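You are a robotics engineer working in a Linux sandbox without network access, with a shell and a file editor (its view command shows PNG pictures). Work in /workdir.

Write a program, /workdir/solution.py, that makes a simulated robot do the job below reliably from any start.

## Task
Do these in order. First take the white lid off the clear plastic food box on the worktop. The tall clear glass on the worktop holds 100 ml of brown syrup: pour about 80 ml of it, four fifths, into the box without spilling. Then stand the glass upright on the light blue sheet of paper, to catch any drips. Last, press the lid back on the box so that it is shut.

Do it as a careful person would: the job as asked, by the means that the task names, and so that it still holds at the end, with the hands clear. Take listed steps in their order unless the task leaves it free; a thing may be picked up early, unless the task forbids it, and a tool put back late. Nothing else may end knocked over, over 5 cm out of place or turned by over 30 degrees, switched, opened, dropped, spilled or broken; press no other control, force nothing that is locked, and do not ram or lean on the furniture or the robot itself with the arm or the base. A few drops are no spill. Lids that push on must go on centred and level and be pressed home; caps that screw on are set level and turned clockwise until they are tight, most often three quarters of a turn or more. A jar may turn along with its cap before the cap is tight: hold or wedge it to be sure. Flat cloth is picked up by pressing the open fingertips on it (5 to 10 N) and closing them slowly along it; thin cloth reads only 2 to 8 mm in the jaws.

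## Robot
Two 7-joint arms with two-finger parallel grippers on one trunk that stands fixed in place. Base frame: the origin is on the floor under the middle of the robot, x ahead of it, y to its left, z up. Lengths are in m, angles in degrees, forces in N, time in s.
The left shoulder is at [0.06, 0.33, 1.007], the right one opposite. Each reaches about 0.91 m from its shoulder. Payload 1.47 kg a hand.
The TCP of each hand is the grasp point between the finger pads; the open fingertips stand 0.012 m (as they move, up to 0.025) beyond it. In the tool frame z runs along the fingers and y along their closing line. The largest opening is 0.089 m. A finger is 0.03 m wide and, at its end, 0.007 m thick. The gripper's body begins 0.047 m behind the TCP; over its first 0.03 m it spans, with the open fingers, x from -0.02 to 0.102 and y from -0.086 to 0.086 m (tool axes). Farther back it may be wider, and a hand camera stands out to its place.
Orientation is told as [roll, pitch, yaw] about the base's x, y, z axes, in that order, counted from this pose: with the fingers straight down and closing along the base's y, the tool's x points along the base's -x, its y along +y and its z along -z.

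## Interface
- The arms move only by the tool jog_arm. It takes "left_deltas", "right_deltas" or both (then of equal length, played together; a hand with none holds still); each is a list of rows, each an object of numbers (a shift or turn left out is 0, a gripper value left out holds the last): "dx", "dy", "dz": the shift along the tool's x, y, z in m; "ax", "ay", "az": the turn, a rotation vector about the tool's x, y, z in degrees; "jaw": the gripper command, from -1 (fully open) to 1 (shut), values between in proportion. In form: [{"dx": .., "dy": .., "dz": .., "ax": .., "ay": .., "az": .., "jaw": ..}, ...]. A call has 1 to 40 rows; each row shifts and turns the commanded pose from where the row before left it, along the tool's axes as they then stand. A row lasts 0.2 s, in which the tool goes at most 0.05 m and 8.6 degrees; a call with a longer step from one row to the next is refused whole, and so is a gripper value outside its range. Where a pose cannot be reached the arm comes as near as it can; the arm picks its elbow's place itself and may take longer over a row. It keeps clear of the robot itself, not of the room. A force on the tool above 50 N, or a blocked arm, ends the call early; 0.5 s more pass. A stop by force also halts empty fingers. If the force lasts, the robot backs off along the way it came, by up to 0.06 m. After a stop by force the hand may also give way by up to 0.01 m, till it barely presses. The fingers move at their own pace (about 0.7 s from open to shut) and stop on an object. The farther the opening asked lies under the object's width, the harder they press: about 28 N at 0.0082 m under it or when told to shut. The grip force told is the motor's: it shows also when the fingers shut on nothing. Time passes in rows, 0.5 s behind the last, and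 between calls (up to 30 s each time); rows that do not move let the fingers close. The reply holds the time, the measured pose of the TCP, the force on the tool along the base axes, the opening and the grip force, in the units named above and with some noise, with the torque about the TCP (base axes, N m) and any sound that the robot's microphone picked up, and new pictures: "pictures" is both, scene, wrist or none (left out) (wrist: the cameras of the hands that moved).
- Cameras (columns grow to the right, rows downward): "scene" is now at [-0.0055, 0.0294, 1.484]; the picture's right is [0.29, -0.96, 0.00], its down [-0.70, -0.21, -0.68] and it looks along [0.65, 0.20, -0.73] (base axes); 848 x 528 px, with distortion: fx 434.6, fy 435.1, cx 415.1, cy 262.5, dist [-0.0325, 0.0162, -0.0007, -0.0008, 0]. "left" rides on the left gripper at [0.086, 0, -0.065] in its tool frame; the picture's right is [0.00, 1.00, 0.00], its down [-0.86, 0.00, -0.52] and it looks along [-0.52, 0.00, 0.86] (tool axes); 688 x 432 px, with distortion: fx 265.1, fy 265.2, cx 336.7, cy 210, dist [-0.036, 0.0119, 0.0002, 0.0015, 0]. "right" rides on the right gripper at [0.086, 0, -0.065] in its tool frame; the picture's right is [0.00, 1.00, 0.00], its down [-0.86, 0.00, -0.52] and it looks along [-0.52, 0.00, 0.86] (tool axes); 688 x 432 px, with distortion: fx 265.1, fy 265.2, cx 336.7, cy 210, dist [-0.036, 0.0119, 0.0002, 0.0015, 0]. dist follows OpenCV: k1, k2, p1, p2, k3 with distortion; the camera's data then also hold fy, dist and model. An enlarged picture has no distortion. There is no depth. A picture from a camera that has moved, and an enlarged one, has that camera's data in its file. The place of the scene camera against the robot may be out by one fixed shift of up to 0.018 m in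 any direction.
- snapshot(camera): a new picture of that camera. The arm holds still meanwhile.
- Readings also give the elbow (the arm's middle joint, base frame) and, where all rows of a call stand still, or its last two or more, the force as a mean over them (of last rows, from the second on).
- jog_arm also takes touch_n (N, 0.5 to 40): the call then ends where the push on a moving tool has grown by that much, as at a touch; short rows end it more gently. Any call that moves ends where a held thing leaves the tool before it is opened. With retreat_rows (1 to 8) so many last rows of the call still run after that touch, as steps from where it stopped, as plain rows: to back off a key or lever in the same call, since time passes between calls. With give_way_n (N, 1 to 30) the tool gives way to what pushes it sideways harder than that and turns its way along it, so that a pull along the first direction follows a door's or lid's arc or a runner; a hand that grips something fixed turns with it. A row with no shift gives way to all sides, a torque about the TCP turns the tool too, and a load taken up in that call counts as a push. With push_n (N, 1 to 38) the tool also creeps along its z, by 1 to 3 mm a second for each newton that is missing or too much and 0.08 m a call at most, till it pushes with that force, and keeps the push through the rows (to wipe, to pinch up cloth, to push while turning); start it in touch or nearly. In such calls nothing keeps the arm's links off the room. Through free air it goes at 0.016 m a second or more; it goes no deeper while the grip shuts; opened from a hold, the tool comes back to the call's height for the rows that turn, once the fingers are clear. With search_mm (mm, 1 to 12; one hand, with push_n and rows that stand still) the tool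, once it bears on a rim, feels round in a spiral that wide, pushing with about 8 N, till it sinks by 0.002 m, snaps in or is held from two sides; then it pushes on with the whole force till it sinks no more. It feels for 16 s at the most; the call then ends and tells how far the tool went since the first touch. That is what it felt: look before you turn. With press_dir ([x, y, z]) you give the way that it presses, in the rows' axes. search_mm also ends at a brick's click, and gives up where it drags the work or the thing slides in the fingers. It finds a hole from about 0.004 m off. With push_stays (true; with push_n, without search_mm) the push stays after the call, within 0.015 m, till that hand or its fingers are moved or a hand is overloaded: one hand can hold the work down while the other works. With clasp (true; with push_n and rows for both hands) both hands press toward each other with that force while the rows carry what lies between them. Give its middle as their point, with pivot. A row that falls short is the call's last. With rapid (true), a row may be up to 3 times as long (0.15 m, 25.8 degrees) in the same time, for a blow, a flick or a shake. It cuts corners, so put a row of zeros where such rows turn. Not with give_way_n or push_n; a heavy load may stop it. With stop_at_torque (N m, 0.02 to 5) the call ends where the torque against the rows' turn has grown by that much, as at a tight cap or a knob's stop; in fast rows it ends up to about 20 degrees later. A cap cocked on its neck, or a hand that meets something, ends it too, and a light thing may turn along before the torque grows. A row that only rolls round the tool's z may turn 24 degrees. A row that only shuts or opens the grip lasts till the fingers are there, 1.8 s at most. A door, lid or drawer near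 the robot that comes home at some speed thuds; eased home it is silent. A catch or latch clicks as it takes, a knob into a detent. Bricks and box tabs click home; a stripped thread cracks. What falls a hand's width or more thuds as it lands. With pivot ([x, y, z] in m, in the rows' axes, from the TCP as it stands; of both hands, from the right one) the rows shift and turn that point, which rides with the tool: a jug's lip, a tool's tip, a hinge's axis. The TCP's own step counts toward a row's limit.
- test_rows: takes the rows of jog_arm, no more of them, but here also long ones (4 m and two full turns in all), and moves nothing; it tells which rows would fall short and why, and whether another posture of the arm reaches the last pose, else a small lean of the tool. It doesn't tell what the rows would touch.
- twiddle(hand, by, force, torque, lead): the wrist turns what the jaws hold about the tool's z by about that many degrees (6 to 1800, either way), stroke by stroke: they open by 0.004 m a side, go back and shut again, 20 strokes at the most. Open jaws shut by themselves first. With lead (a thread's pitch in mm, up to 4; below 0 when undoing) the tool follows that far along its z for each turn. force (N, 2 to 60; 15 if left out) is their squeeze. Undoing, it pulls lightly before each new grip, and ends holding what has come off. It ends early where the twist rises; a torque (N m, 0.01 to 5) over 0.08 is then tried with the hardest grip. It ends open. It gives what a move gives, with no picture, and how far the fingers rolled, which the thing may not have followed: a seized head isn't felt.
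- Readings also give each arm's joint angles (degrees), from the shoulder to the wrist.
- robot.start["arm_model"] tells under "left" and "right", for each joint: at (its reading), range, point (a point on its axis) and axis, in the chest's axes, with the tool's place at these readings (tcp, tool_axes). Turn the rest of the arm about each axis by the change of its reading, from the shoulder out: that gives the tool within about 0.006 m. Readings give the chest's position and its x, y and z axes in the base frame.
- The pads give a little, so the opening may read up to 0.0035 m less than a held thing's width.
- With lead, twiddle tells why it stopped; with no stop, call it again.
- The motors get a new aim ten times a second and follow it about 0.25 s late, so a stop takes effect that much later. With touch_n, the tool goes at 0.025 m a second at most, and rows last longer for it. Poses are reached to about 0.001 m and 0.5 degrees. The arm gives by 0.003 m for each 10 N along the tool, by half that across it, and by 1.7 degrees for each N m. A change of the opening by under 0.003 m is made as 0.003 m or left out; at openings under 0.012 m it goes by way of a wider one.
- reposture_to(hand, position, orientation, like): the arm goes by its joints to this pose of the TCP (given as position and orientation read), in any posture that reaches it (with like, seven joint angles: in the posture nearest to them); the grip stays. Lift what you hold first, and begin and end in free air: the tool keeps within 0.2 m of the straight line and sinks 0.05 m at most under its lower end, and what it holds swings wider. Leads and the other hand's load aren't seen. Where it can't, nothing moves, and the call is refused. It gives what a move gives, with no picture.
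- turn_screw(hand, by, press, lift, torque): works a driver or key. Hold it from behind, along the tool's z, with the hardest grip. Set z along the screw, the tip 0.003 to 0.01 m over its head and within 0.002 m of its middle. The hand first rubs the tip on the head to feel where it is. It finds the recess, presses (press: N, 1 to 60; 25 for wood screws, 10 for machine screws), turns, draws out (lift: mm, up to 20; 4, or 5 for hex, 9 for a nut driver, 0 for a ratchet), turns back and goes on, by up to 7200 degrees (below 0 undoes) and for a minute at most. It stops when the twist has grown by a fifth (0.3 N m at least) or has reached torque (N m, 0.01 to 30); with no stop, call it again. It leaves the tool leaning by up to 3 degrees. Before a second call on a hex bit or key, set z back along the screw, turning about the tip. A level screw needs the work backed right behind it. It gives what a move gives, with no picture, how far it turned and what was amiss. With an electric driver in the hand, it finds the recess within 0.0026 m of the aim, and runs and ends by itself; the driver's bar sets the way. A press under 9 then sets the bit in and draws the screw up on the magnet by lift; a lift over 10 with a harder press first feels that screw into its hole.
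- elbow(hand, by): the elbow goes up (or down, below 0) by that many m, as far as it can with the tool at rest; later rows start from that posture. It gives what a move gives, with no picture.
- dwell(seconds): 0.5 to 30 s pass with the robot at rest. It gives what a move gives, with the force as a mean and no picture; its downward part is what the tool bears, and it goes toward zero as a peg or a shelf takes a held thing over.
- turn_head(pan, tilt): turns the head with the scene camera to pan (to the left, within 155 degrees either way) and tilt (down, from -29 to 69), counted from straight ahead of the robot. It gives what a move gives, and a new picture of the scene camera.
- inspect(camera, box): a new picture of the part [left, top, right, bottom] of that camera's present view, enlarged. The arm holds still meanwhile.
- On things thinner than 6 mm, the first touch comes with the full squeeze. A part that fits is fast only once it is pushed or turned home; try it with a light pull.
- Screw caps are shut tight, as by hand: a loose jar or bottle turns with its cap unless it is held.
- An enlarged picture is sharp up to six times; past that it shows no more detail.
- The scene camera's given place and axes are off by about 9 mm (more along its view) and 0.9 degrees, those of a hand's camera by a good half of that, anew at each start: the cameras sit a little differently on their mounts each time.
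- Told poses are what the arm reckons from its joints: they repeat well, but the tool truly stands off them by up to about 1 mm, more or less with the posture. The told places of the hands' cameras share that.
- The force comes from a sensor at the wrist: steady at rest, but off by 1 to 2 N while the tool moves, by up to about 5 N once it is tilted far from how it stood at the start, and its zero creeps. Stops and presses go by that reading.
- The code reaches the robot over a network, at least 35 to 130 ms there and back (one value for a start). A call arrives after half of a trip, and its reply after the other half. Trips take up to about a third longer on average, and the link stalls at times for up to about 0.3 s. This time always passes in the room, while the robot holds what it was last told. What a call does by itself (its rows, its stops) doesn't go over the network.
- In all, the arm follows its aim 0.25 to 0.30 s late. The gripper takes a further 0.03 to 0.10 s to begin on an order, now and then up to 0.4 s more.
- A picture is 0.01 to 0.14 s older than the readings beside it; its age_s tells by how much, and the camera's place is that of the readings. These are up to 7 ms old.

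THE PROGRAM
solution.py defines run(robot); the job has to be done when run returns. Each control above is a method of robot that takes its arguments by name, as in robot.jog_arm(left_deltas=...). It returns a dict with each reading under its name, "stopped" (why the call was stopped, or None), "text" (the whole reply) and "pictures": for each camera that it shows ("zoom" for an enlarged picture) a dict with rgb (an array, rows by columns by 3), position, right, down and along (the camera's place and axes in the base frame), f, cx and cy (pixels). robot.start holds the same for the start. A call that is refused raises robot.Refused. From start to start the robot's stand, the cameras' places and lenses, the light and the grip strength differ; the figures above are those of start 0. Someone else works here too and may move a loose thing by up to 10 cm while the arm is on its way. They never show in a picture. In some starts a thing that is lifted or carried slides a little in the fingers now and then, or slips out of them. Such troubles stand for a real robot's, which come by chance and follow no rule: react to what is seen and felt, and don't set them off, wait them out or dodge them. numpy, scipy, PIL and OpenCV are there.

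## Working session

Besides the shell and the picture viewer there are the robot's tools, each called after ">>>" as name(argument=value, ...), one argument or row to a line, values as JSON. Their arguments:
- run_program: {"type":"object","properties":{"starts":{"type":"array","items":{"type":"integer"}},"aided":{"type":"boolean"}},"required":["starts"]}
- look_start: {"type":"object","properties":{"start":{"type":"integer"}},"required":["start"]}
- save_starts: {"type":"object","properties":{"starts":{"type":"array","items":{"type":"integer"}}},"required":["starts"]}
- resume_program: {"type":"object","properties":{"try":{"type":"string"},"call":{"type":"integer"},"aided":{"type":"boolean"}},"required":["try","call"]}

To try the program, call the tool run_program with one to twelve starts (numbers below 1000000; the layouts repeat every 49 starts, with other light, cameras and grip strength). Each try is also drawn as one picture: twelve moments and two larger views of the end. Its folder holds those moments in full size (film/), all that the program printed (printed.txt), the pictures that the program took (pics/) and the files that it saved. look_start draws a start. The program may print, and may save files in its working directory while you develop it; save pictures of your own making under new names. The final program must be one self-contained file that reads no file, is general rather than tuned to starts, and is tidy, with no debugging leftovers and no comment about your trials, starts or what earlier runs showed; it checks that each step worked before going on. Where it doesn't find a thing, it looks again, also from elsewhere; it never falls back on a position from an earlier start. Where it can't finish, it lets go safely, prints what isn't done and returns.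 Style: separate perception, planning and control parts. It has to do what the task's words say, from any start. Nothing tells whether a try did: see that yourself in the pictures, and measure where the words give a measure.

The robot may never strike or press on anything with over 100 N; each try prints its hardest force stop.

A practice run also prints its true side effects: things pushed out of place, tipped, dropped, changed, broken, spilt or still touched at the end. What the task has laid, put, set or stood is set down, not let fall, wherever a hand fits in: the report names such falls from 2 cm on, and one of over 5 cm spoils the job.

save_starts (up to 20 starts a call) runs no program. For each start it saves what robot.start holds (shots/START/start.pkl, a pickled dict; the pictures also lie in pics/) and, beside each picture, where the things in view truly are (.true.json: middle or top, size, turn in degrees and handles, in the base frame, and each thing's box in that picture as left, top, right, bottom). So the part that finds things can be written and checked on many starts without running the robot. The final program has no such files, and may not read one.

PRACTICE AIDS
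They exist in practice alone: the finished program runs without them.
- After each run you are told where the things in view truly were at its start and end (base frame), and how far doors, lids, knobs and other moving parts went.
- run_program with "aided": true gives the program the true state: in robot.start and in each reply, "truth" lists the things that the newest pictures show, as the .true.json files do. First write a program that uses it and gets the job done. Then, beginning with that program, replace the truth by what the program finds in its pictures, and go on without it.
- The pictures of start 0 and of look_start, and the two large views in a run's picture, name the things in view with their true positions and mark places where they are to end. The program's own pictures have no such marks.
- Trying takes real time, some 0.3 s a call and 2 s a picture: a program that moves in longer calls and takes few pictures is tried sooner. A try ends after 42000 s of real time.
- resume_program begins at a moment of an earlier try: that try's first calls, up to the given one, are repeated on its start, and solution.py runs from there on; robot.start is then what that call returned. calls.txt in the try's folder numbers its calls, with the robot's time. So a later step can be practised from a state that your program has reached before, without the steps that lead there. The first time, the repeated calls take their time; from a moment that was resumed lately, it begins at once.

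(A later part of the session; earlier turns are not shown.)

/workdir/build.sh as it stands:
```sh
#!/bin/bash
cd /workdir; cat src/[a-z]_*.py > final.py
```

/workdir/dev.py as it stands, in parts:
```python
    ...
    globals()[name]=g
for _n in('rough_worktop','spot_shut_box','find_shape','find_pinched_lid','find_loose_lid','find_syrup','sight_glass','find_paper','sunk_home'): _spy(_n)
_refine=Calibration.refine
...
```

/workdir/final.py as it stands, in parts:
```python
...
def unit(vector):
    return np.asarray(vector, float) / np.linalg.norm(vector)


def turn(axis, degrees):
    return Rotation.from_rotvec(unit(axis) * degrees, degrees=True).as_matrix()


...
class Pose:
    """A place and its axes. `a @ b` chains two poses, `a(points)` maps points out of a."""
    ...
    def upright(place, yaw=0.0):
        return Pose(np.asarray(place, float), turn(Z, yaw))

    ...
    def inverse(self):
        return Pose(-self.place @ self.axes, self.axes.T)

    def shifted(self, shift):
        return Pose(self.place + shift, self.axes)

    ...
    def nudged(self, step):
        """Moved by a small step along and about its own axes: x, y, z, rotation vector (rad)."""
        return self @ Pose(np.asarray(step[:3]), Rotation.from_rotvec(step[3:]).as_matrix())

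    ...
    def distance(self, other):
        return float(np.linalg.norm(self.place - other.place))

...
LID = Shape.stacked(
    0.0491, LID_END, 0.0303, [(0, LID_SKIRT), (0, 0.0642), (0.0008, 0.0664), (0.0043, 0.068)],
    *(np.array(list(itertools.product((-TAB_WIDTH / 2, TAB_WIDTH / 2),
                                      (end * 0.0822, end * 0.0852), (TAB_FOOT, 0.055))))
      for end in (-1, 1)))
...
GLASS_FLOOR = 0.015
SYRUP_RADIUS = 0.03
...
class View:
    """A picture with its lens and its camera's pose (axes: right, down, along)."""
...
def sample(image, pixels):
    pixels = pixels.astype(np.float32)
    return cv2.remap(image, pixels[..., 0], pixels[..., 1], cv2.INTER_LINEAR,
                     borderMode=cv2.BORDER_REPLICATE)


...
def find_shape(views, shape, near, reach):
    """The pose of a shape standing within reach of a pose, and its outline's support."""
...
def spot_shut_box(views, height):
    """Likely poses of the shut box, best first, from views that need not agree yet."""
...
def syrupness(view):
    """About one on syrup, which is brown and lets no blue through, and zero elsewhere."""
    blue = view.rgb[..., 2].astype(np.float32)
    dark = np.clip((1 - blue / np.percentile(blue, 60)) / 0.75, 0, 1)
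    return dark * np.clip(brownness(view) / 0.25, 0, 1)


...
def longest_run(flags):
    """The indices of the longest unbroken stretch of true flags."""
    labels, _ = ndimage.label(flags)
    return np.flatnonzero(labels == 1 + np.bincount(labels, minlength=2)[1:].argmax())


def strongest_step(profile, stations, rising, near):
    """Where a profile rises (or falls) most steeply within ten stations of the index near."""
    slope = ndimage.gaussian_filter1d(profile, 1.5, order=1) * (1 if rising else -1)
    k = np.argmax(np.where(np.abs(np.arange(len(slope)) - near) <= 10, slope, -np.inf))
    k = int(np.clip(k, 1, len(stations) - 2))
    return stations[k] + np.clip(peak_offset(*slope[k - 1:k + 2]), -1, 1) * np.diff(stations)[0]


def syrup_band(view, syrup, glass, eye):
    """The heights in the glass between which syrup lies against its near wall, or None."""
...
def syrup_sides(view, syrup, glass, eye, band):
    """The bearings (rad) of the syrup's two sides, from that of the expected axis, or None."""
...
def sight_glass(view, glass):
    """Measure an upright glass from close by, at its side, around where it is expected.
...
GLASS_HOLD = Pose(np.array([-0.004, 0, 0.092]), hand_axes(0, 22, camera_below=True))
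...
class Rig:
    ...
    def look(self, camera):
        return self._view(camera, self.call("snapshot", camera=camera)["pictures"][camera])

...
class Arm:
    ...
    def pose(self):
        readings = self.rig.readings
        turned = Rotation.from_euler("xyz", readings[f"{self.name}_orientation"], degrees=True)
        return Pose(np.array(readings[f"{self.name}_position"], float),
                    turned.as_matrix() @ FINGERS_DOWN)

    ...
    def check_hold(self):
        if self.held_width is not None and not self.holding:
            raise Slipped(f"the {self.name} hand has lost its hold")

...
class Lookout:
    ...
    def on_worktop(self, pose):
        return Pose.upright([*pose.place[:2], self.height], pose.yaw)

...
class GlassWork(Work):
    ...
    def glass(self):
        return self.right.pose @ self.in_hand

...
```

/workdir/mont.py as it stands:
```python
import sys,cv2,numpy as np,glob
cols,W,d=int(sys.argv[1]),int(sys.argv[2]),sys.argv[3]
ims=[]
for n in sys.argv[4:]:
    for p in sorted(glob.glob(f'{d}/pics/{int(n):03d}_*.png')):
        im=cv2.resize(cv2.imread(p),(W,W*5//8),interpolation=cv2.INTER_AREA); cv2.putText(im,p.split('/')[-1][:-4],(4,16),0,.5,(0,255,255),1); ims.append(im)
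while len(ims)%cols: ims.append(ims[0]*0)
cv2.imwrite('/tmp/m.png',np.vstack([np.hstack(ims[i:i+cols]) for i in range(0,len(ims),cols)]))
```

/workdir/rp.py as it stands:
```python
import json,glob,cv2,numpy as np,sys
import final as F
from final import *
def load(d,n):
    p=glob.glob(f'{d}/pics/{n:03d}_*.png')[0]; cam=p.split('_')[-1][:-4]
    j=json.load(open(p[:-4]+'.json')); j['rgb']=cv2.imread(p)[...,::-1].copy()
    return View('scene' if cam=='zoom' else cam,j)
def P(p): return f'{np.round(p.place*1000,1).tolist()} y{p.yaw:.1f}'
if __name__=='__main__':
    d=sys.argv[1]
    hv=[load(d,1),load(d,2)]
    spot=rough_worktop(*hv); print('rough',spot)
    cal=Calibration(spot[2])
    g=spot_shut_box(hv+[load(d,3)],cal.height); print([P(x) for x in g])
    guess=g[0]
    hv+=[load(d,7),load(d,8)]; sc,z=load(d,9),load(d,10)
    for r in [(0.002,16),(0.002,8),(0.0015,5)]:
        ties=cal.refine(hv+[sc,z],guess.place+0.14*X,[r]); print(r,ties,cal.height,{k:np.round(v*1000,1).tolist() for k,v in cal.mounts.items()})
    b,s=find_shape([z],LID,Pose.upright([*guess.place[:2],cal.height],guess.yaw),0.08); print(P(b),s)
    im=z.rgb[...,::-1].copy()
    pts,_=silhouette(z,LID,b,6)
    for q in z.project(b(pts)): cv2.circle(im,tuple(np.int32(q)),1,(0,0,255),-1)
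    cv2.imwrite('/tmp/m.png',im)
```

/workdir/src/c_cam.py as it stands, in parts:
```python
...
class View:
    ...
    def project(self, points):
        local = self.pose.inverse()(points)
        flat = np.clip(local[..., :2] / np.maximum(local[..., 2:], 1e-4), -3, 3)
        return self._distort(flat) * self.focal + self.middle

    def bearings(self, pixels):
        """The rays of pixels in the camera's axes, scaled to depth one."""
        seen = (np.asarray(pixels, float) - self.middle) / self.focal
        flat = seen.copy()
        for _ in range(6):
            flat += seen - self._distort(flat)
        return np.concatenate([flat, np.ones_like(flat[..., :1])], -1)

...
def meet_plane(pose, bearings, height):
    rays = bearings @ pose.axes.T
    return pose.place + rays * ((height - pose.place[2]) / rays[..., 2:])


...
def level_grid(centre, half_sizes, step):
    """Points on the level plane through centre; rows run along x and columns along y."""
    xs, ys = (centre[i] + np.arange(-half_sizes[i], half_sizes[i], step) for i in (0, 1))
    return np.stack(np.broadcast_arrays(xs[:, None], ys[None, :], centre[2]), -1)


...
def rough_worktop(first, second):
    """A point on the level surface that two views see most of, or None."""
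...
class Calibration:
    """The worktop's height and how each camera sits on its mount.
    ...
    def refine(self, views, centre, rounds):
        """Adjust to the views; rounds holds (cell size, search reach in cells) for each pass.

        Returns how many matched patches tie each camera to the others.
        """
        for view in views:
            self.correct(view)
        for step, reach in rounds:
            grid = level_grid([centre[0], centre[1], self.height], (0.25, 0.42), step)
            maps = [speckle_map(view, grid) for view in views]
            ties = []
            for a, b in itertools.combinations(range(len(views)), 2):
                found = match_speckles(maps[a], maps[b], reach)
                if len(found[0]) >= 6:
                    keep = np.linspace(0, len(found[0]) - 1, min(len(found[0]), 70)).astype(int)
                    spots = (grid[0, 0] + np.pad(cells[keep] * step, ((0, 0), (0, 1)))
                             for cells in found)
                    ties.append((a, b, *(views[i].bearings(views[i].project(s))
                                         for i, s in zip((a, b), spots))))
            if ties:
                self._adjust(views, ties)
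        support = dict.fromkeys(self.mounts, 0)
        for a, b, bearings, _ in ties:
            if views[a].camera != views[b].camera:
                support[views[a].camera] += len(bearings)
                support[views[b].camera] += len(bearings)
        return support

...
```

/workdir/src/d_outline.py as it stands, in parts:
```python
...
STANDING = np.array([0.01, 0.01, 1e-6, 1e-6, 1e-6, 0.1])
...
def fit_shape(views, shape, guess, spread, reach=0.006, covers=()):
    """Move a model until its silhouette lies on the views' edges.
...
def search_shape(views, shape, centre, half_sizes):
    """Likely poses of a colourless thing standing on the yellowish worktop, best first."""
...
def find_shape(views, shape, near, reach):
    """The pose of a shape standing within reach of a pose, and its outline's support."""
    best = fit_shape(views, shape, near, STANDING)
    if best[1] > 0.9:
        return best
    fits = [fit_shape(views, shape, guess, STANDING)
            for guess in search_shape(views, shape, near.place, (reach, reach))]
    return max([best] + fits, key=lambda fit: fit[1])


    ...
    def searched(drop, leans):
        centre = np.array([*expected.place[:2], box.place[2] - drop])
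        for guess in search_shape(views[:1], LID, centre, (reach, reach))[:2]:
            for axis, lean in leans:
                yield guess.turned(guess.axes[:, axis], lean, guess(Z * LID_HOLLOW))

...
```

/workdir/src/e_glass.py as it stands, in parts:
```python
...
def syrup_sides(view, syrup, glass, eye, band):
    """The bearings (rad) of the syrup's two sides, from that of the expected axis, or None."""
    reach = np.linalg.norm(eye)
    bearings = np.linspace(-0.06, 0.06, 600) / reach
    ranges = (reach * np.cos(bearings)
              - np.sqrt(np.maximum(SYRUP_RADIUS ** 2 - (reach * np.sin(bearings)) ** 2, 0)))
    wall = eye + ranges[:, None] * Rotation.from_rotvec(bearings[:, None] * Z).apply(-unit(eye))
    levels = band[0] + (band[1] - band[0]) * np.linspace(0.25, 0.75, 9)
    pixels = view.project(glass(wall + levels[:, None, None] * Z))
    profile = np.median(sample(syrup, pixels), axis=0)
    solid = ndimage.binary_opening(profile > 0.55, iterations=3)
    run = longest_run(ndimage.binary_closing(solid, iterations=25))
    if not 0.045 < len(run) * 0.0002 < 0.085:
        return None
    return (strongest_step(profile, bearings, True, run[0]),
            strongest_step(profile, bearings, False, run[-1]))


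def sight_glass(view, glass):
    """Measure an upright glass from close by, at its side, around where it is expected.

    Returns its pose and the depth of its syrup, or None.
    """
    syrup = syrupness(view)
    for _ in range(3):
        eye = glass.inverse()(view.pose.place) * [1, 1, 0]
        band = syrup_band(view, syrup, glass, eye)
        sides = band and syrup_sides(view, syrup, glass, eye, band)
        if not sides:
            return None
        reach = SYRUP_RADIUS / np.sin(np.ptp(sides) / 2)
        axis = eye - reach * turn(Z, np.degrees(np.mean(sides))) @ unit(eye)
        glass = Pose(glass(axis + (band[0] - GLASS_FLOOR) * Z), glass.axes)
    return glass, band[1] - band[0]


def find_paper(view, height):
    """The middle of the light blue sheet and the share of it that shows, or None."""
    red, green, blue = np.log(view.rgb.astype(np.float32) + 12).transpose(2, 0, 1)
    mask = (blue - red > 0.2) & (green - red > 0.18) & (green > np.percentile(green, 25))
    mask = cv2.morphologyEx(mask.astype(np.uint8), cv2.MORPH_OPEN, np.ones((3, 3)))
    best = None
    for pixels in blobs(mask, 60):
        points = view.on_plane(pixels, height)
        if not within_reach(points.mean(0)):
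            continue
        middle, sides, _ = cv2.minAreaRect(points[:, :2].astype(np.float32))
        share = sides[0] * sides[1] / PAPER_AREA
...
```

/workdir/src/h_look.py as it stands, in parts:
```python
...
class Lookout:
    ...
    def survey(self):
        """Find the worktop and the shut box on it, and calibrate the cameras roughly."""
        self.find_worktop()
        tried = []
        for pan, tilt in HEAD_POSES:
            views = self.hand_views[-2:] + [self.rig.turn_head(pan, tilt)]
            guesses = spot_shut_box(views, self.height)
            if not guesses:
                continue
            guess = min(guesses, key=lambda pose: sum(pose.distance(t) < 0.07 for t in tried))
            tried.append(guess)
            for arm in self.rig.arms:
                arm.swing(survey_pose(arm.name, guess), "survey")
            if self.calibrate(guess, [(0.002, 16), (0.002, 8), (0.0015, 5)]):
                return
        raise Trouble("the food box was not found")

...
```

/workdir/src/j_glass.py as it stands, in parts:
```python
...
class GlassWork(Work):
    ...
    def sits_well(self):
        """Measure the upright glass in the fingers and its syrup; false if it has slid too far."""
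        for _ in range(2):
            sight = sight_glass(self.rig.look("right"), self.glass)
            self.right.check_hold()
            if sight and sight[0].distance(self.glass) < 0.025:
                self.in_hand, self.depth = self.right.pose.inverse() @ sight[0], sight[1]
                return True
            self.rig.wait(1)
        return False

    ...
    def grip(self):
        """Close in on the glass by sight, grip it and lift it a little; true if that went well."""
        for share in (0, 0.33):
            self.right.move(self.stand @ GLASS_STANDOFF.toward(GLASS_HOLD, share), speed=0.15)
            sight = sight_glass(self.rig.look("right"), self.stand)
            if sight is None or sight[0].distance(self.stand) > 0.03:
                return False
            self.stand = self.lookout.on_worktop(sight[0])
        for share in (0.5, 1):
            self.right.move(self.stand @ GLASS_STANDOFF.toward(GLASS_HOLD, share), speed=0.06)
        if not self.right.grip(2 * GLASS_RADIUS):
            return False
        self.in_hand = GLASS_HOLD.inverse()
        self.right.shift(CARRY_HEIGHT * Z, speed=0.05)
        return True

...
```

View /tmp/m.png

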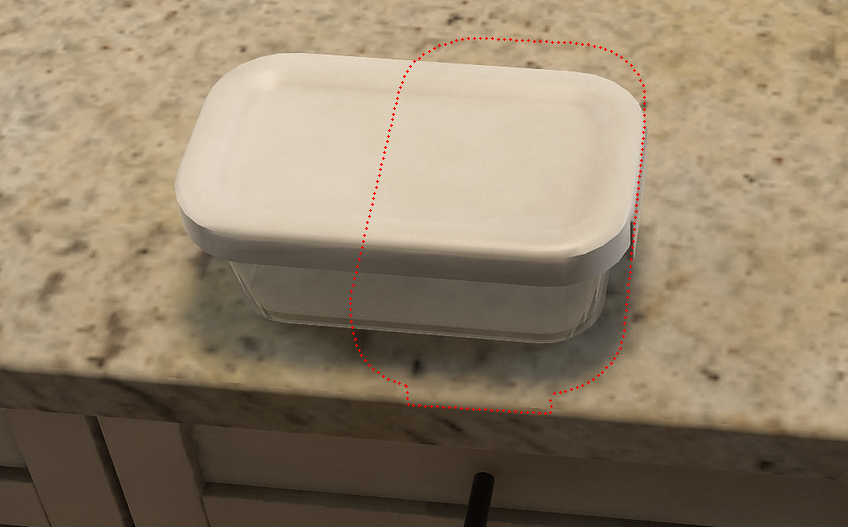

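```bash
cd /workdir && python - <<'EOF'
def sub(p,a,b):
    s=open('src/'+p).read()
    assert s.count(a)==1,(p,a,s.count(a))
    open('src/'+p,'w').write(s.replace(a,b))
sub('c_cam.py','''            grid = level_grid([centre[0], centre[1], self.height], (0.25, 0.42), step)
''','''            grid = level_grid([*centre[:2], self.height], np.add((0.24, 0.41), step * reach), step)
''')
EOF
./build.sh; nproc; cat > rp2.py <<'EOF'
import os; os.environ['OMP_NUM_THREADS']='1'; os.environ['OPENBLAS_NUM_THREADS']='1'
from rp import *
import time, multiprocessing as mp
cv2.setNumThreads(1)
def one(a):
    d,seed,rounds=a
    rng=np.random.default_rng(seed)
    hv=[load(d,1),load(d,2)]; hv2=[load(d,7),load(d,8)]; s0,sc,z=load(d,3),load(d,9),load(d,10)
    if seed:
        st=np.r_[rng.normal(0,.015,3),rng.normal(0,np.radians(1.1),3)]
        for v in(s0,sc,z): v.told=v.pose=v.told.nudged(st)
        for k in(0,1):
            st=np.r_[rng.normal(0,.004,3),rng.normal(0,np.radians(.4),3)]
            for v in(hv[k],hv2[k]): v.told=v.pose=v.told.nudged(st)
    spot=rough_worktop(*hv)
    if spot is None: return d,seed,'norough'
    cal=Calibration(spot[2]); g=spot_shut_box(hv+[s0],cal.height)
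    if not g: return d,seed,'noguess'
    guess=g[0]; t=time.process_time()
    ties=cal.refine(hv+hv2+[sc,z],guess.place+0.14*X,rounds); t=time.process_time()-t
    b,s=find_shape([z],LID,Pose.upright([*guess.place[:2],cal.height],guess.yaw),0.08)
    px=sc.project(b.place); off=np.linalg.norm(meet_plane(sc.told,sc.bearings(px),cal.height)-b.place)
    err=(b.place[:2]-[.465,.1]+.025)%.05-.025
    return d,seed,min(ties.values()),round(s,2),round(off*1000),np.round(err*1000,1).tolist(),round(cal.height*1000,1),round(t,1)
if __name__=='__main__':
    rounds=eval(sys.argv[1]); n=int(sys.argv[2])
    ds=sorted(glob.glob('runs/03[3-9]_*'))
    jobs=[(d,0 if k==0 else 100*i+k,rounds) for i,d in enumerate(ds) for k in range(n)]
    R=mp.Pool(os.cpu_count()).map(one,jobs)
    ok=[r for r in R if len(r)>3 and r[2]>=30 and r[3]>=.75]
    print(len(ok),'of',len(R))
    for r in R:
        if r not in ok or max(map(abs,r[5]))>2.5 or '5510' in r[0]: print(r)
    print('natural offsets',sorted(r[4] for r in ok if r[1]==0)); print('max off',sorted(r[4] for r in ok)[-8:],'min ties',sorted(r[2] for r in ok)[:5],'min support',sorted(r[3] for r in ok)[:5],'t',np.mean([r[-1] for r in ok]))
EOF
time python rp2.py "[(0.002,45),(0.002,12),(0.0015,5)]" 4
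```

```text
2
99 of 108
('runs/035_start102', 1103, 390, 0.9, 35, [-2.7, 1.0], np.float64(922.8), 2.3)
('runs/035_start103', 1201, 376, 1.0, 19, [3.1, -0.6], np.float64(906.0), 2.2)
('runs/035_start103', 1202, 334, 0.84, 76, [17.3, 5.5], np.float64(908.6), 2.0)
('runs/035_start105', 1401, 347, 0.73, 7, [2.6, -0.2], np.float64(920.8), 2.2)
('runs/035_start105', 1402, 324, 0.62, 25, [5.3, 1.7], np.float64(919.0), 2.0)
('runs/036_start4409', 0, 323, 0.78, 25, [11.3, -0.1], np.float64(914.7), 2.1)
('runs/036_start4409', 2101, 328, 0.83, 28, [14.9, -0.3], np.float64(910.6), 2.1)
('runs/036_start4409', 2102, 331, 0.69, 27, [5.9, -0.0], np.float64(908.9), 2.0)
('runs/036_start5510', 0, 365, 1.0, 43, [-0.5, 0.1], np.float64(916.6), 2.1)
('runs/036_start5510', 2201, 347, 1.0, 79, [-1.0, 0.2], np.float64(917.8), 2.0)
('runs/036_start5510', 2202, 0, 0.58, 4, [15.1, 1.4], np.float64(911.6), 1.9)
('runs/036_start5510', 2203, 352, 1.0, 33, [0.2, 0.1], np.float64(914.2), 2.1)
('runs/036_start7712', 2401, 333, 0.65, 48, [1.4, 0.3], np.float64(922.6), 1.9)
('runs/036_start7712', 2402, 325, 0.69, 21, [2.5, 0.2], np.float64(918.4), 2.0)
('runs/036_start7712', 2403, 340, 0.71, 27, [-1.7, 8.2], np.float64(920.5), 2.0)
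('runs/036_start9914', 0, 363, 0.84, 13, [9.3, -0.4], np.float64(918.6), 2.0)
('runs/036_start9914', 2601, 366, 0.73, 28, [4.0, -0.2], np.float64(917.3), 2.1)
('runs/036_start9914', 2602, 360, 0.72, 32, [1.8, -0.8], np.float64(923.6), 2.1)
natural offsets [4, 8, 9, 9, 10, 11, 13, 17, 18, 20, 20, 20, 21, 21, 21, 22, 22, 22, 23, 24, 25, 25, 25, 25, 28, 33, 43]
max off [63, 64, 66, 67, 72, 72, 76, 79] min ties [312, 316, 318, 323, 325] min support [0.78, 0.83, 0.84, 0.84, 0.89] t 2.1393939393939396
real	4m21.596s
user	8m17.197s
sys	0m0.579s
```

```bash
cd /workdir && python - <<'EOF'
def sub(p,a,b):
    s=open('src/'+p).read()
    assert s.count(a)==1,(p,a,s.count(a))
    open('src/'+p,'w').write(s.replace(a,b))
sub('d_outline.py','''    best = fit_shape(views, shape, near, STANDING)
    if best[1] > 0.9:
        return best
    fits = [fit_shape(views, shape, guess, STANDING)
            for guess in search_shape(views, shape, near.place, (reach, reach))]
    return max([best] + fits, key=lambda fit: fit[1])
''','''    def searched(_):
        return search_shape(views, shape, near.place, (reach, reach))

    def around(pose):
        return [pose.shifted(step * axis)
                for axis in (X, Y) for step in (-0.016, -0.008, 0.008, 0.016)]

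    best = fit_shape(views, shape, near, STANDING)
    for guesses in (searched, around):
        if best[1] < 0.93:
            fits = [fit_shape(views, shape, guess, STANDING) for guess in guesses(best[0])]
            best = max([best] + fits, key=lambda fit: fit[1])
    return best
''')
sub('h_look.py','[(0.002, 16), (0.002, 8), (0.0015, 5)]','[(0.002, 50), (0.002, 12), (0.0015, 5)]')
EOF
./build.sh; time python rp2.py "[(0.002,50),(0.002,12),(0.0015,5)]" 4
```

```text
108 of 108
('runs/035_start102', 1103, 390, 0.91, 35, [-2.7, 1.0], np.float64(922.8), 2.4)
('runs/035_start103', 1201, 376, 1.0, 19, [3.1, -0.6], np.float64(906.0), 2.3)
('runs/035_start103', 1202, 334, 0.84, 76, [17.3, 5.5], np.float64(908.6), 2.0)
('runs/036_start5510', 0, 365, 1.0, 43, [-0.5, 0.1], np.float64(916.7), 2.2)
('runs/036_start5510', 2201, 347, 1.0, 79, [-1.0, 0.2], np.float64(917.8), 2.3)
('runs/036_start5510', 2202, 363, 1.0, 94, [0.5, -0.0], np.float64(913.2), 2.2)
('runs/036_start5510', 2203, 352, 1.0, 33, [0.2, 0.1], np.float64(914.2), 2.2)
('runs/036_start9914', 2602, 360, 1.0, 32, [-2.9, -0.5], np.float64(923.6), 2.2)
natural offsets [4, 8, 9, 9, 10, 11, 13, 17, 18, 20, 20, 20, 21, 21, 21, 22, 22, 22, 23, 24, 25, 25, 25, 25, 28, 33, 43]
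max off [64, 66, 67, 72, 72, 76, 79, 94] min ties [312, 316, 318, 323, 324] min support [0.84, 0.89, 0.9, 0.9, 0.9] t 2.271296296296296
real	4m21.199s
user	8m20.768s
sys	0m1.161s
```

```bash
cd /workdir && for s in 13217 4409 2207; do ls runs/036_start$s/pics/*.png | xargs -n1 basename | sed 's/.png//' | tail -n +22| tr '\n' ' '; echo; done
```

```text
051_right 053_right 059_right 060_zoom 062_right 064_right 067_right 069_right 070_zoom 077_right 078_right 081_right 083_right 085_right 087_right 088_scene 089_zoom 091_right 093_right 095_right 098_right 099_scene 100_zoom 106_scene 107_zoom 108_right 110_left 112_left 113_zoom 115_left 116_zoom 121_left 122_zoom 126_zoom 127_left 128_zoom 133_zoom 135_zoom 
051_right 053_right 059_right 060_zoom 062_right 064_right 067_right 069_right 070_zoom 077_right 078_right 081_right 083_right 085_right 087_right 088_scene 089_zoom 091_right 093_right 095_right 098_right 108_right 110_right 116_right 119_right 121_right 122_scene 123_zoom 125_right 127_right 129_right 131_right 141_right 143_right 149_right 151_right 153_right 154_scene 155_zoom 157_right 159_right 161_right 163_right 164_scene 165_zoom 170_scene 171_zoom 172_right 174_left 176_left 177_zoom 179_left 180_zoom 184_left 185_zoom 189_zoom 190_left 191_zoom 196_zoom 198_zoom 
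052_right 054_right 060_right 061_zoom 063_right 065_right 068_right 070_right 071_zoom 078_right 079_right 082_right 084_right 086_right 088_right 089_scene 090_zoom 092_right 094_right 096_right 107_right 110_right 116_right 118_right 125_right 127_right 133_right 135_right 137_right 138_scene 139_zoom 141_right 143_right 145_right 146_scene 147_zoom 152_scene 153_zoom 154_right 156_left 158_left 159_zoom 161_left 162_zoom 167_left 168_zoom 172_zoom 173_left 174_zoom 179_zoom 181_zoom 
```

```bash
cd /workdir && python mont.py 4 400 runs/036_start13217 91 93 95 98 && cp /tmp/m.png /tmp/a.png && python mont.py 4 400 runs/036_start4409 91 93 95 98 127 129 161 163 && cp /tmp/m.png /tmp/b.png && python mont.py 4 400 runs/036_start2207 92 94 96 116 && python -c "
import cv2,numpy as np
cv2.imwrite('/tmp/m.png',np.vstack([cv2.imread(p) for p in('/tmp/a.png','/tmp/b.png','/tmp/m.png')]))"
```

```text
(no output)
```

View /tmp/m.png

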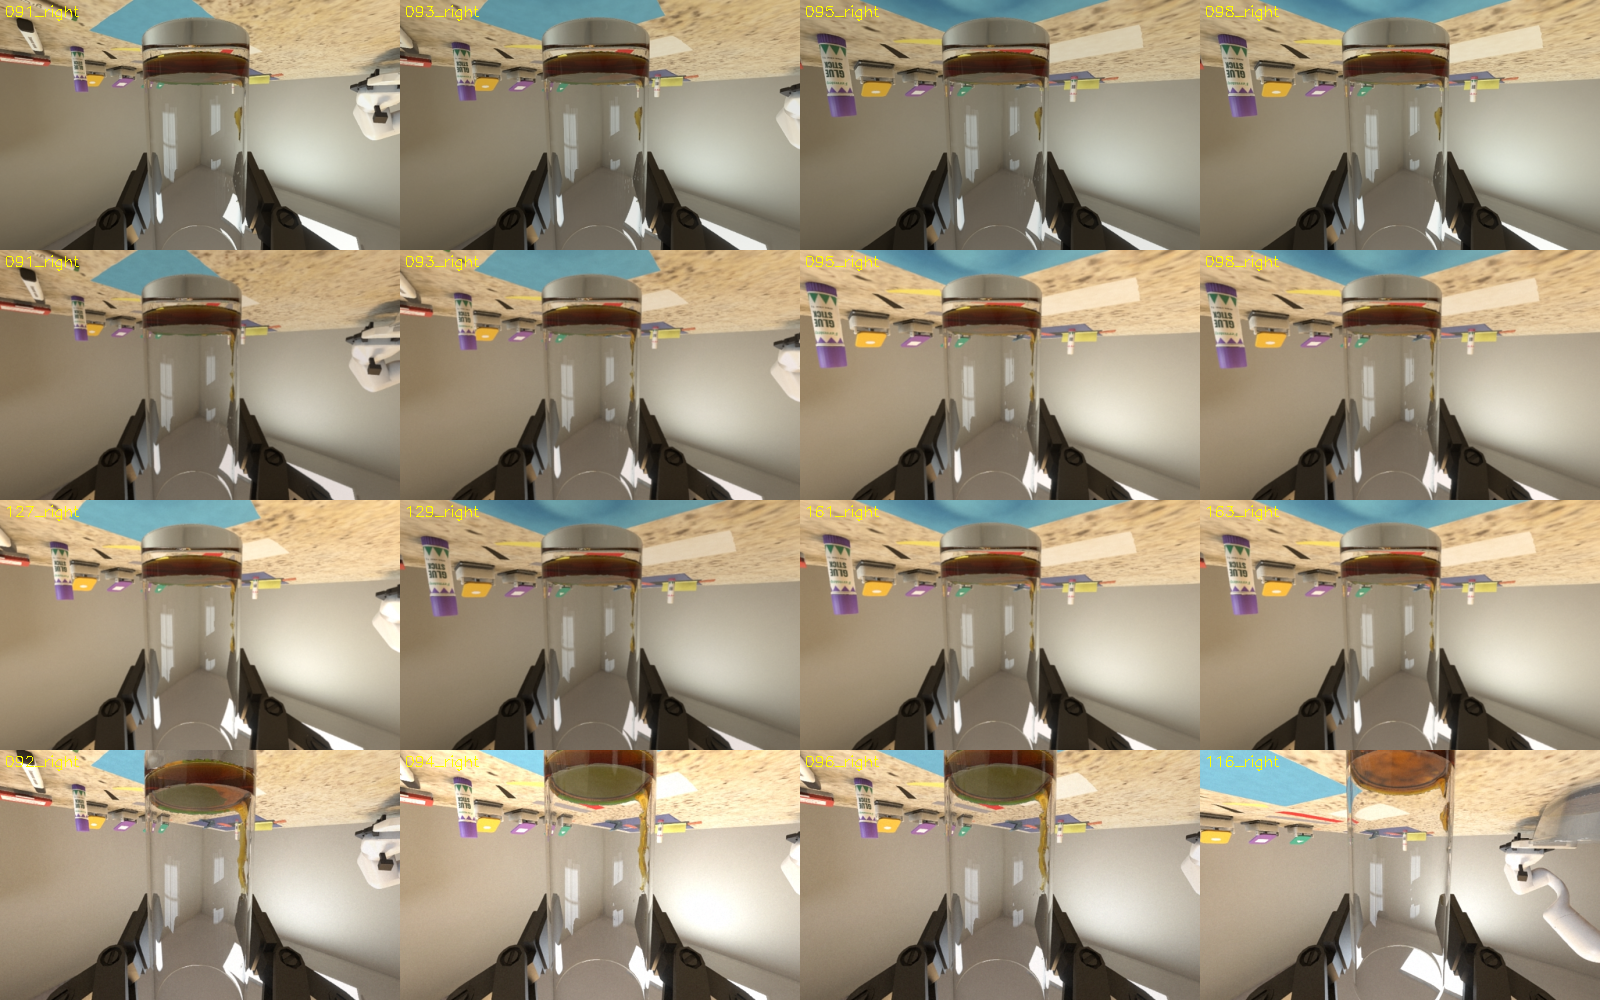

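```bash
cd /workdir && cat > rp3.py <<'EOF'
from rp import *
CAM=Pose(np.array([.086,0,-.065]),Rotation.from_matrix(np.array([[0,1,0],[-.857,0,-.515],[-.515,0,.857]]).T).as_matrix())
def nominal(v): return v.told@CAM.inverse()@GLASS_HOLD.inverse()
if __name__=='__main__':
    ims=[]
    for d,n in [('13217',93),('13217',95),('13217',98),('4409',95),('4409',98),('4409',163)]:
        v=load('runs/036_start'+d,n); g=nominal(v); sy=syrupness(v); g0=g
        for k in range(3):
            eye=g.inverse()(v.pose.place)*[1,1,0]
            band=syrup_band(v,sy,g,eye); sides=band and syrup_sides(v,sy,g,eye,band)
            print(d,n,k,band and np.round(band,4),sides and np.round(sides,3))
            if not sides: break
            reach=SYRUP_RADIUS/np.sin(np.ptp(sides)/2)
            axis=eye-reach*turn(Z,np.degrees(np.mean(sides)))@unit(eye)
            g=Pose(g(axis+(band[0]-GLASS_FLOOR)*Z),g.axes)
        print('   ->',np.round(g0.inverse()(g.place)*1000,1))
        ims.append(np.hstack([cv2.resize(x[20:190,220:460],None,fx=1.6,fy=1.6) for x in(v.rgb[...,::-1],np.dstack([np.uint8(sy*255)]*3))]))
    cv2.imwrite('/tmp/m.png',np.vstack([np.hstack(ims[i:i+2]) for i in(0,2,4)]))
EOF
python rp3.py
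```

```text
13217 93 0 [0.0178 0.0265] [-0.32  0.32]
13217 93 1 [0.0153 0.0239] [-0.32  0.32]
13217 93 2 [0.015  0.0236] [-0.32  0.32]
   -> [-1.1 -0.   3.1]
13217 95 0 [0.0178 0.0265] [-0.457  0.32 ]
13217 95 1 [0.0201 0.026 ] [-0.638  0.389]
13217 95 2 [0.0199 0.0231] None
   -> [-36.5 -11.7   7.9]
13217 98 0 [0.0178 0.0265] [-0.429  0.321]
13217 98 1 [0.0193 0.0256] [-0.651  0.375]
13217 98 2 [0.0208 0.0239] None
   -> [-36.5 -11.7   7.1]
4409 95 0 [0.019  0.0271] [-0.5    0.275]
4409 95 1 [0.0199 0.0252] [-0.211  0.388]
4409 95 2 [0.0089 0.0174] [-0.471  0.3  ]
   -> [-17.1  -8.8   2.8]
4409 98 0 [0.019  0.0271] [-0.494  0.274]
4409 98 1 [0.0197 0.0251] [-0.214  0.385]
4409 98 2 [0.009  0.0176] [-0.468  0.299]
   -> [-16.8  -8.7   2.8]
4409 163 0 [0.0186 0.0268] [-0.468  0.272]
4409 163 1 [0.019 0.025] [-0.235  0.37 ]
4409 163 2 [0.01   0.0186] [-0.437  0.303]
   -> [-13.9  -8.1   2.6]
```

View /tmp/m.png

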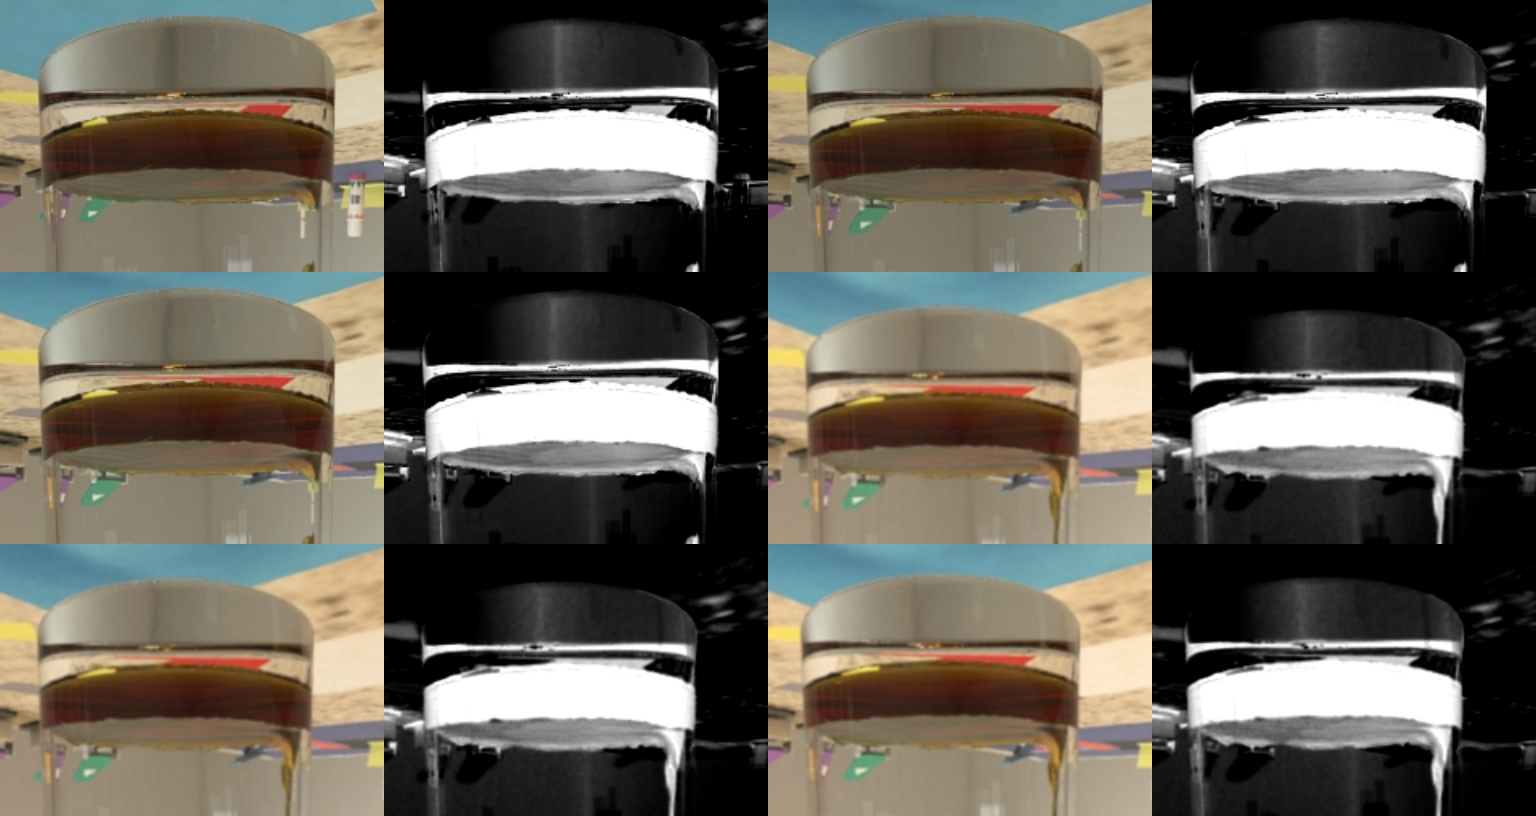

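```bash
cd /workdir && cat > gs_data.py <<'EOF'
import pickle,glob,cv2,numpy as np,re
from rp3 import *
D=[]
for f in sorted(glob.glob('runs/0[1-3]*/log.pkl')):
    try: log=pickle.load(open(f,'rb'))
    except Exception as e: continue
    for e in log:
        if not isinstance(e,dict) or e.get('cam')!='right' or not e.get('cal'): continue
        w=e.get('where','')
        if not w.startswith(('sits_well','grip','take_to_paper')) or 'tall glass' not in e['truth']: continue
        t=e['truth']['tall glass']
        if (t.get('tilt') or 0)>1.5: continue
        p=dict(e['pic']); png=p.pop('png'); p['rgb']=cv2.imdecode(png,1); v=View('right',p); v.pose=v.told.nudged(e['cal'][1]['right'])
        g=Pose.upright(np.array(t['centre'])-.075*Z,nominal(v).yaw)
        if w.startswith('sits') and g.distance(nominal(v))>.016: continue
        p.pop('rgb'); D.append((f.split('/')[1]+':'+e['tag'],w.split('<')[0],png,p,v.pose.place,v.pose.axes,g.place,g.axes))
n0=len(D)
for d in sorted(glob.glob('runs/03[5-9]*')):
    ps=sorted(glob.glob(d+'/pics/*_right.png'))[5:]
    if not ps or '2207' in d: continue
    V=[(int(p.split('/')[-1][:3]),p) for p in ps]; base=None
    for n,p in V:
        v=load(d,n); g=nominal(v)
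        if g.place[2]<.925: continue
        if base is None:
            s=sight_glass(v,g)
            if not s: continue
            base=g.inverse()@s[0]
        g=g@base; j=json.load(open(p[:-4]+'.json'))
        D.append((d.split('/')[1]+':'+str(n),'held',cv2.imencode('.png',v.rgb)[1],j,v.pose.place,v.pose.axes,g.place,g.axes))
pickle.dump(D,open('gs.pkl','wb')); print(n0,len(D))
EOF
python gs_data.py; cat > gs.py <<'EOF'
import pickle,sys,collections
from rp3 import *
D=pickle.load(open('gs.pkl','rb'))
def views():
    for name,w,png,p,a,b,c,d in D:
        v=View('right',dict(p,rgb=cv2.imdecode(png,1))); v.pose=Pose(a,b); yield name,w,v,Pose(c,d)
def profile_of(view,syrup,glass,eye,band):
    reach=np.linalg.norm(eye); bearings=np.linspace(-0.06,0.06,600)/reach
    ranges=(reach*np.cos(bearings)-np.sqrt(np.maximum(SYRUP_RADIUS**2-(reach*np.sin(bearings))**2,0)))
    wall=eye+ranges[:,None]*Rotation.from_rotvec(bearings[:,None]*Z).apply(-unit(eye))
    levels=band[0]+(band[1]-band[0])*np.linspace(0.25,0.75,9)
    return bearings,sample(syrup,view.project(glass(wall+levels[:,None,None]*Z)))
def variant(th,q=50,close=25):
    def f(*a):
        bearings,rows=profile_of(*a); profile=np.percentile(rows,q,axis=0)
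        solid=ndimage.binary_opening(profile>th,iterations=3)
        run=longest_run(ndimage.binary_closing(solid,iterations=close))
        if not 0.045<len(run)*0.0002<0.085: return None
        return (strongest_step(profile,bearings,True,run[0]),strongest_step(profile,bearings,False,run[-1]))
    return f
def test(fs):
    rng=np.random.default_rng(0); R={k:[] for k in fs}; s0=F.syrupness
    for name,w,v,g in views():
        sy=s0(v); F.syrupness=lambda _:sy
        st=rng.normal(0,.001 if w in('held','sits_well') else .004,3)*[1,1,.4]
        for k,f in fs.items():
            F.syrup_sides=f; s=F.sight_glass(v,g.shifted(st))
            R[k].append((name,w,np.inf if not s else np.linalg.norm((s[0].place-g.place)[:2])*1000))
    F.syrupness=s0
    for k,r in R.items():
        e=np.array([x[2] for x in r]); print(k,len(e),'med %.2f'%np.median(e),'>3:',(e>3).sum(),'>5:',(e>5).sum(),'none',np.isinf(e).sum(),[(x[0][4:],x[1][:4],round(x[2])if x[2]<1e9 else None) for x in r if x[2]>5][:9])
if __name__=='__main__':
    test({'.55':variant(.55),'.7':variant(.7),'.8':variant(.8),'.88':variant(.88),'.8q25':variant(.8,25),'.7q25':variant(.7,25)})
EOF
time python gs.py
```

```text
342 583
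.55 583 med 0.66 >3: 18 >5: 12 none 6 [('start42:31', 'sits', 5), ('start103:106', 'held', None), ('start105:95', 'held', 31), ('start13217:95', 'held', None), ('start13217:98', 'held', None), ('start4409:95', 'held', 23), ('start4409:98', 'held', 22), ('start4409:129', 'held', None), ('start4409:131', 'held', None)]
.7 583 med 0.63 >3: 8 >5: 2 none 1 [('start42:31', 'sits', 5), ('start103:106', 'held', None)]
.8 583 med 0.63 >3: 9 >5: 2 none 1 [('start42:31', 'sits', 10), ('start103:106', 'held', None)]
.88 583 med 0.95 >3: 19 >5: 7 none 6 [('start42:28', 'sits', None), ('start42:30', 'sits', None), ('start42:31', 'sits', None), ('start42:44', 'sits', 6), ('start103:106', 'held', None), ('start8813:78', 'held', None), ('start8813:79', 'held', None)]
.8q25 583 med 0.75 >3: 25 >5: 10 none 10 [('start38:22', 'sits', None), ('start38:22', 'sits', None), ('start38:24', 'sits', None), ('start38:25', 'sits', None), ('start43:20', 'sits', None), ('start43:22', 'sits', None), ('start43:24', 'sits', None), ('start43:25', 'sits', None), ('start42:31', 'sits', None)]
.7q25 583 med 0.73 >3: 23 >5: 10 none 9 [('start38:22', 'sits', None), ('start38:22', 'sits', None), ('start38:24', 'sits', None), ('start38:25', 'sits', None), ('start43:20', 'sits', None), ('start43:22', 'sits', None), ('start43:24', 'sits', None), ('start43:25', 'sits', None), ('start42:31', 'sits', 5)]
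real	0m32.361s
user	0m31.569s
sys	0m0.976s
```

```bash
cd /workdir && python - <<'EOF'
def sub(p,a,b):
    s=open('src/'+p).read()
    assert s.count(a)==1,(p,a,s.count(a))
    open('src/'+p,'w').write(s.replace(a,b))
sub('e_glass.py','profile > 0.55, iterations=3','profile > 0.72, iterations=3')
sub('e_glass.py','''    """Measure an upright glass from close by, at its side, around where it is expected.

    Returns its pose and the depth of its syrup, or None.
    """
''','''    """The pose of a standing glass near where it is expected, seen from the side, or None."""
''')
sub('e_glass.py','''    return glass, band[1] - band[0]
''','''    return glass


def sight_held_glass(view, glass):
    """The pose of the upright glass in the fingers and the depth of its syrup, or None.

    Between the fingers it can only have slid along its axis.
    """
    eye = glass.inverse()(view.pose.place) * [1, 1, 0]
    band = syrup_band(view, syrupness(view), glass, eye)
    if band is None or not -0.025 < band[0] - GLASS_FLOOR < 0.008:
        return None
    return Pose(glass((band[0] - GLASS_FLOOR) * Z), glass.axes), band[1] - band[0]
''')
sub('j_glass.py','''            sight = sight_glass(self.rig.look("right"), self.glass)
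            self.right.check_hold()
            if sight and sight[0].distance(self.glass) < 0.025:
''','''            sight = sight_held_glass(self.rig.look("right"), self.glass)
            self.right.check_hold()
            if sight:
''')
sub('j_glass.py','''            sight = sight_glass(self.rig.look("right"), self.stand)
            if sight is None or sight[0].distance(self.stand) > 0.03:
                return False
            self.stand = self.lookout.on_worktop(sight[0])
''','''            glass = sight_glass(self.rig.look("right"), self.stand)
            if glass is None or glass.distance(self.stand) > 0.03:
                return False
            self.stand = self.lookout.on_worktop(glass)
''')
sub('j_glass.py','''        sight = sight_glass(self.rig.look("right"), self.stand)
        return sight and np.linalg.norm(sight[0].place - (paper if seen is None else seen)) < 0.025
''','''        glass = sight_glass(self.rig.look("right"), self.stand)
        return glass and np.linalg.norm(glass.place - (paper if seen is None else seen)) < 0.02
''')
EOF
./build.sh; sed -i "s/'sight_glass','find_paper'/'sight_glass','sight_held_glass','find_paper'/" dev.py
cat > gs2.py <<'EOF'
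from gs import *
E=[];S=[];dep=collections.defaultdict(list)
for name,w,v,g in views():
    if w in('held','sits_well'):
        n=nominal(v) if w=='sits_well' else g
        s=sight_held_glass(v,n)
        E.append((name,None) if not s else (name,np.round((s[0].place-g.place)*1000,1)))
        if s: dep[name.split(':')[0]].append(round(s[1]*1000,1))
    else:
        s=sight_glass(v,g.shifted(np.array([.006,-.005,0]))); S.append((name,w,None if not s else round(s.distance(g)*1000,1)))
print(len(E),[e for e in E if e[1] is None or abs(e[1][2])>2.5 or np.linalg.norm(e[1])>5])
print(len(S),[s for s in S if s[2] is None or s[2]>3])
for k in list(dep)[-19:]: print(k,dep[k])
for n in (88,92,94,96,116,118,135):
    v=load('runs/036_start2207',n); s=sight_held_glass(v,nominal(v)); print(n,s and (round((s[0].place-nominal(v).place)[2]*1000,1),round(s[1]*1000,1)))
EOF
python gs2.py 2>&1 | sed 's/np.float64//g; s/[()]//g' | cut -c1-900
```

```text
446 ['031_start30:27', array[ 3.1,  5.7, -0.6], '031_start30:29', array[2.2, 5.2, 0.2], '031_start30:31', array[1.6, 5.8, 0.1], '031_start30:32', array[1.5, 5.8, 0.1], '031_start30:37', array[ 3.9,  4.3, -0.5], '035_start103:78', array[ 0. ,  0. , -4.6], '035_start103:79', array[ 0. ,  0. , -4.6], '035_start103:82', array[ 0.1, -0. , -4.5], '035_start103:84', array[ 0. , -0. , -4.6], '035_start103:86', array[ 0. ,  0. , -4.6], '035_start103:88', array[-0. , -0. , -4.6], '035_start103:92', array[-0. ,  0. , -4.5], '035_start103:94', array[ 0. ,  0. , -4.6], '035_start103:96', array[ 0. ,  0. , -4.7], '035_start103:106', None, '036_start3308:93', array[ 0. , -0. , -5.3], '036_start3308:95', array[ 0. ,  0. , -5.5], '036_start7712:82', array[ 0.1,  0. , -7.8], '036_start7712:84', array[ 0. ,  0. , -7.6], '036_start7712:86', array[ 0. ,  0.1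, -7.8], '036_start7712:89', array[ 0. ,  0. , -7.8
137 ['029_start24:9', 'grip', 3.3, '031_start30:40', 'take_to_paper', 3.7, '031_start33:35', 'take_to_paper', 3.5, '033_start46:34', 'take_to_paper', 3.7, '034_start48:18', 'grip', 3.3, '034_start48:42', 'take_to_paper', 3.1]
034_start42 [38.4, 38.4, 38.1, 37.9, 37.9, 8.4, 8.4, 8.5, 9.1, 8.4, 8.5, 8.6, 8.6, 7.8, 7.8, 8.0]
034_start47 [38.9, 38.8, 38.8, 38.7, 38.5, 8.1, 8.1, 8.4, 8.4, 8.2, 8.4, 7.9, 8.0, 8.6]
034_start48 [39.0, 38.9, 38.8, 38.7, 38.5, 8.3, 8.3, 8.4, 8.4, 8.3, 8.4, 8.4, 8.4, 8.4]
035_start100 [38.7, 38.7, 38.5, 38.3, 38.5, 8.8, 8.8, 9.1, 9.1, 9.1, 9.2, 8.8, 8.8, 8.8]
035_start101 [38.5, 38.5, 38.4, 38.3, 38.5, 8.0, 8.0, 8.2, 8.2, 8.3, 8.3, 8.0, 8.0, 8.1]
035_start102 [38.8, 38.7, 38.6, 38.5, 38.5, 8.5, 8.5, 8.7, 8.6, 8.8, 8.5, 8.3, 8.3, 8.5]
035_start103 [38.7, 38.8, 38.6, 38.5, 38.3, 9.0, 9.0, 9.2, 9.2, 9.2, 9.2, 8.8, 9.2, 9.1]
035_start104 [38.7, 38.7, 38.6, 38.5, 38.5, 8.3, 8.3, 8.4, 8.3, 8.4, 8.4, 8.4, 8.4, 8.4]
035_start105 [38.7, 38.7, 38.5, 38.5, 38.6, 8.5, 8.5, 8.7, 8.7, 8.7, 8.7, 8.5, 8.5, 8.5]
036_start11015 [38.6, 38.6, 38.4, 38.4, 38.5, 8.0, 8.0, 8.1, 8.1, 8.1, 8.2, 8.1, 8.2, 8.2]
036_start1106 [38.6, 38.7, 38.8, 38.6, 38.4, 8.0, 8.0, 8.4, 8.4, 8.3, 8.3, 7.9, 8.0, 8.0]
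036_start12116 [38.8, 38.7, 38.6, 38.5, 38.4, 7.8, 7.8, 8.2, 8.1, 7.9, 8.1, 7.5, 7.4, 7.5]
036_start13217 [38.7, 38.7, 38.7, 38.5, 38.6, 8.4, 8.4, 8.4, 8.4, 8.4, 8.4, 8.4, 8.5, 8.5, 8.5]
036_start3308 [38.7, 38.7, 38.6, 38.5, 38.5, 8.7, 8.7, 8.8, 8.8, 8.8, 8.8, 8.8, 8.9, 9.0]
036_start4409 [38.8, 38.8, 38.7, 38.6, 38.5, 8.3, 8.3, 8.3, 8.4, 8.4, 8.4, 8.5, 8.4, 8.4, 8.4, 8.5, 8.5, 8.6, 8.6, 8.6, 8.6, 8.6, 8.5, 8.5, 8.5, 8.6, 8.6, 8.6, 8.6]
036_start6611 [38.7, 38.7, 38.6, 38.5, 38.5, 8.3, 8.3, 8.6, 8.3, 8.5, 8.5, 8.2, 8.1, 8.2]
036_start7712 [38.5, 38.5, 38.3, 38.2, 38.4, 8.4, 8.4, 8.6, 8.4, 8.6, 8.6, 8.5, 8.6, 8.4]
036_start8813 [38.4, 38.4, 38.2, 38.2, 38.2, 8.0, 8.0, 8.0, 8.1, 8.1, 8.0, 7.6, 7.5, 7.7]
036_start9914 [38.6, 38.5, 38.4, 38.4, 38.4, 8.3, 8.3, 8.5, 8.5, 8.5, 8.4, 8.1, 8.1, 8.0]
88 -13.7, 9.3
92 -13.7, 9.3
94 None
96 None
116 None
118 None
135 -4.2, 9.5
```

```bash
cd /workdir && ./build.sh && awk 'length>100{print FILENAME": "FNR}' final.py; cp final.py solution.py && python -c "import solution" && md5sum solution.py && cp -r src src_v3
```

```text
4bcd3ab98a1e3b88c01ef2ffda20d3c8  solution.py
```

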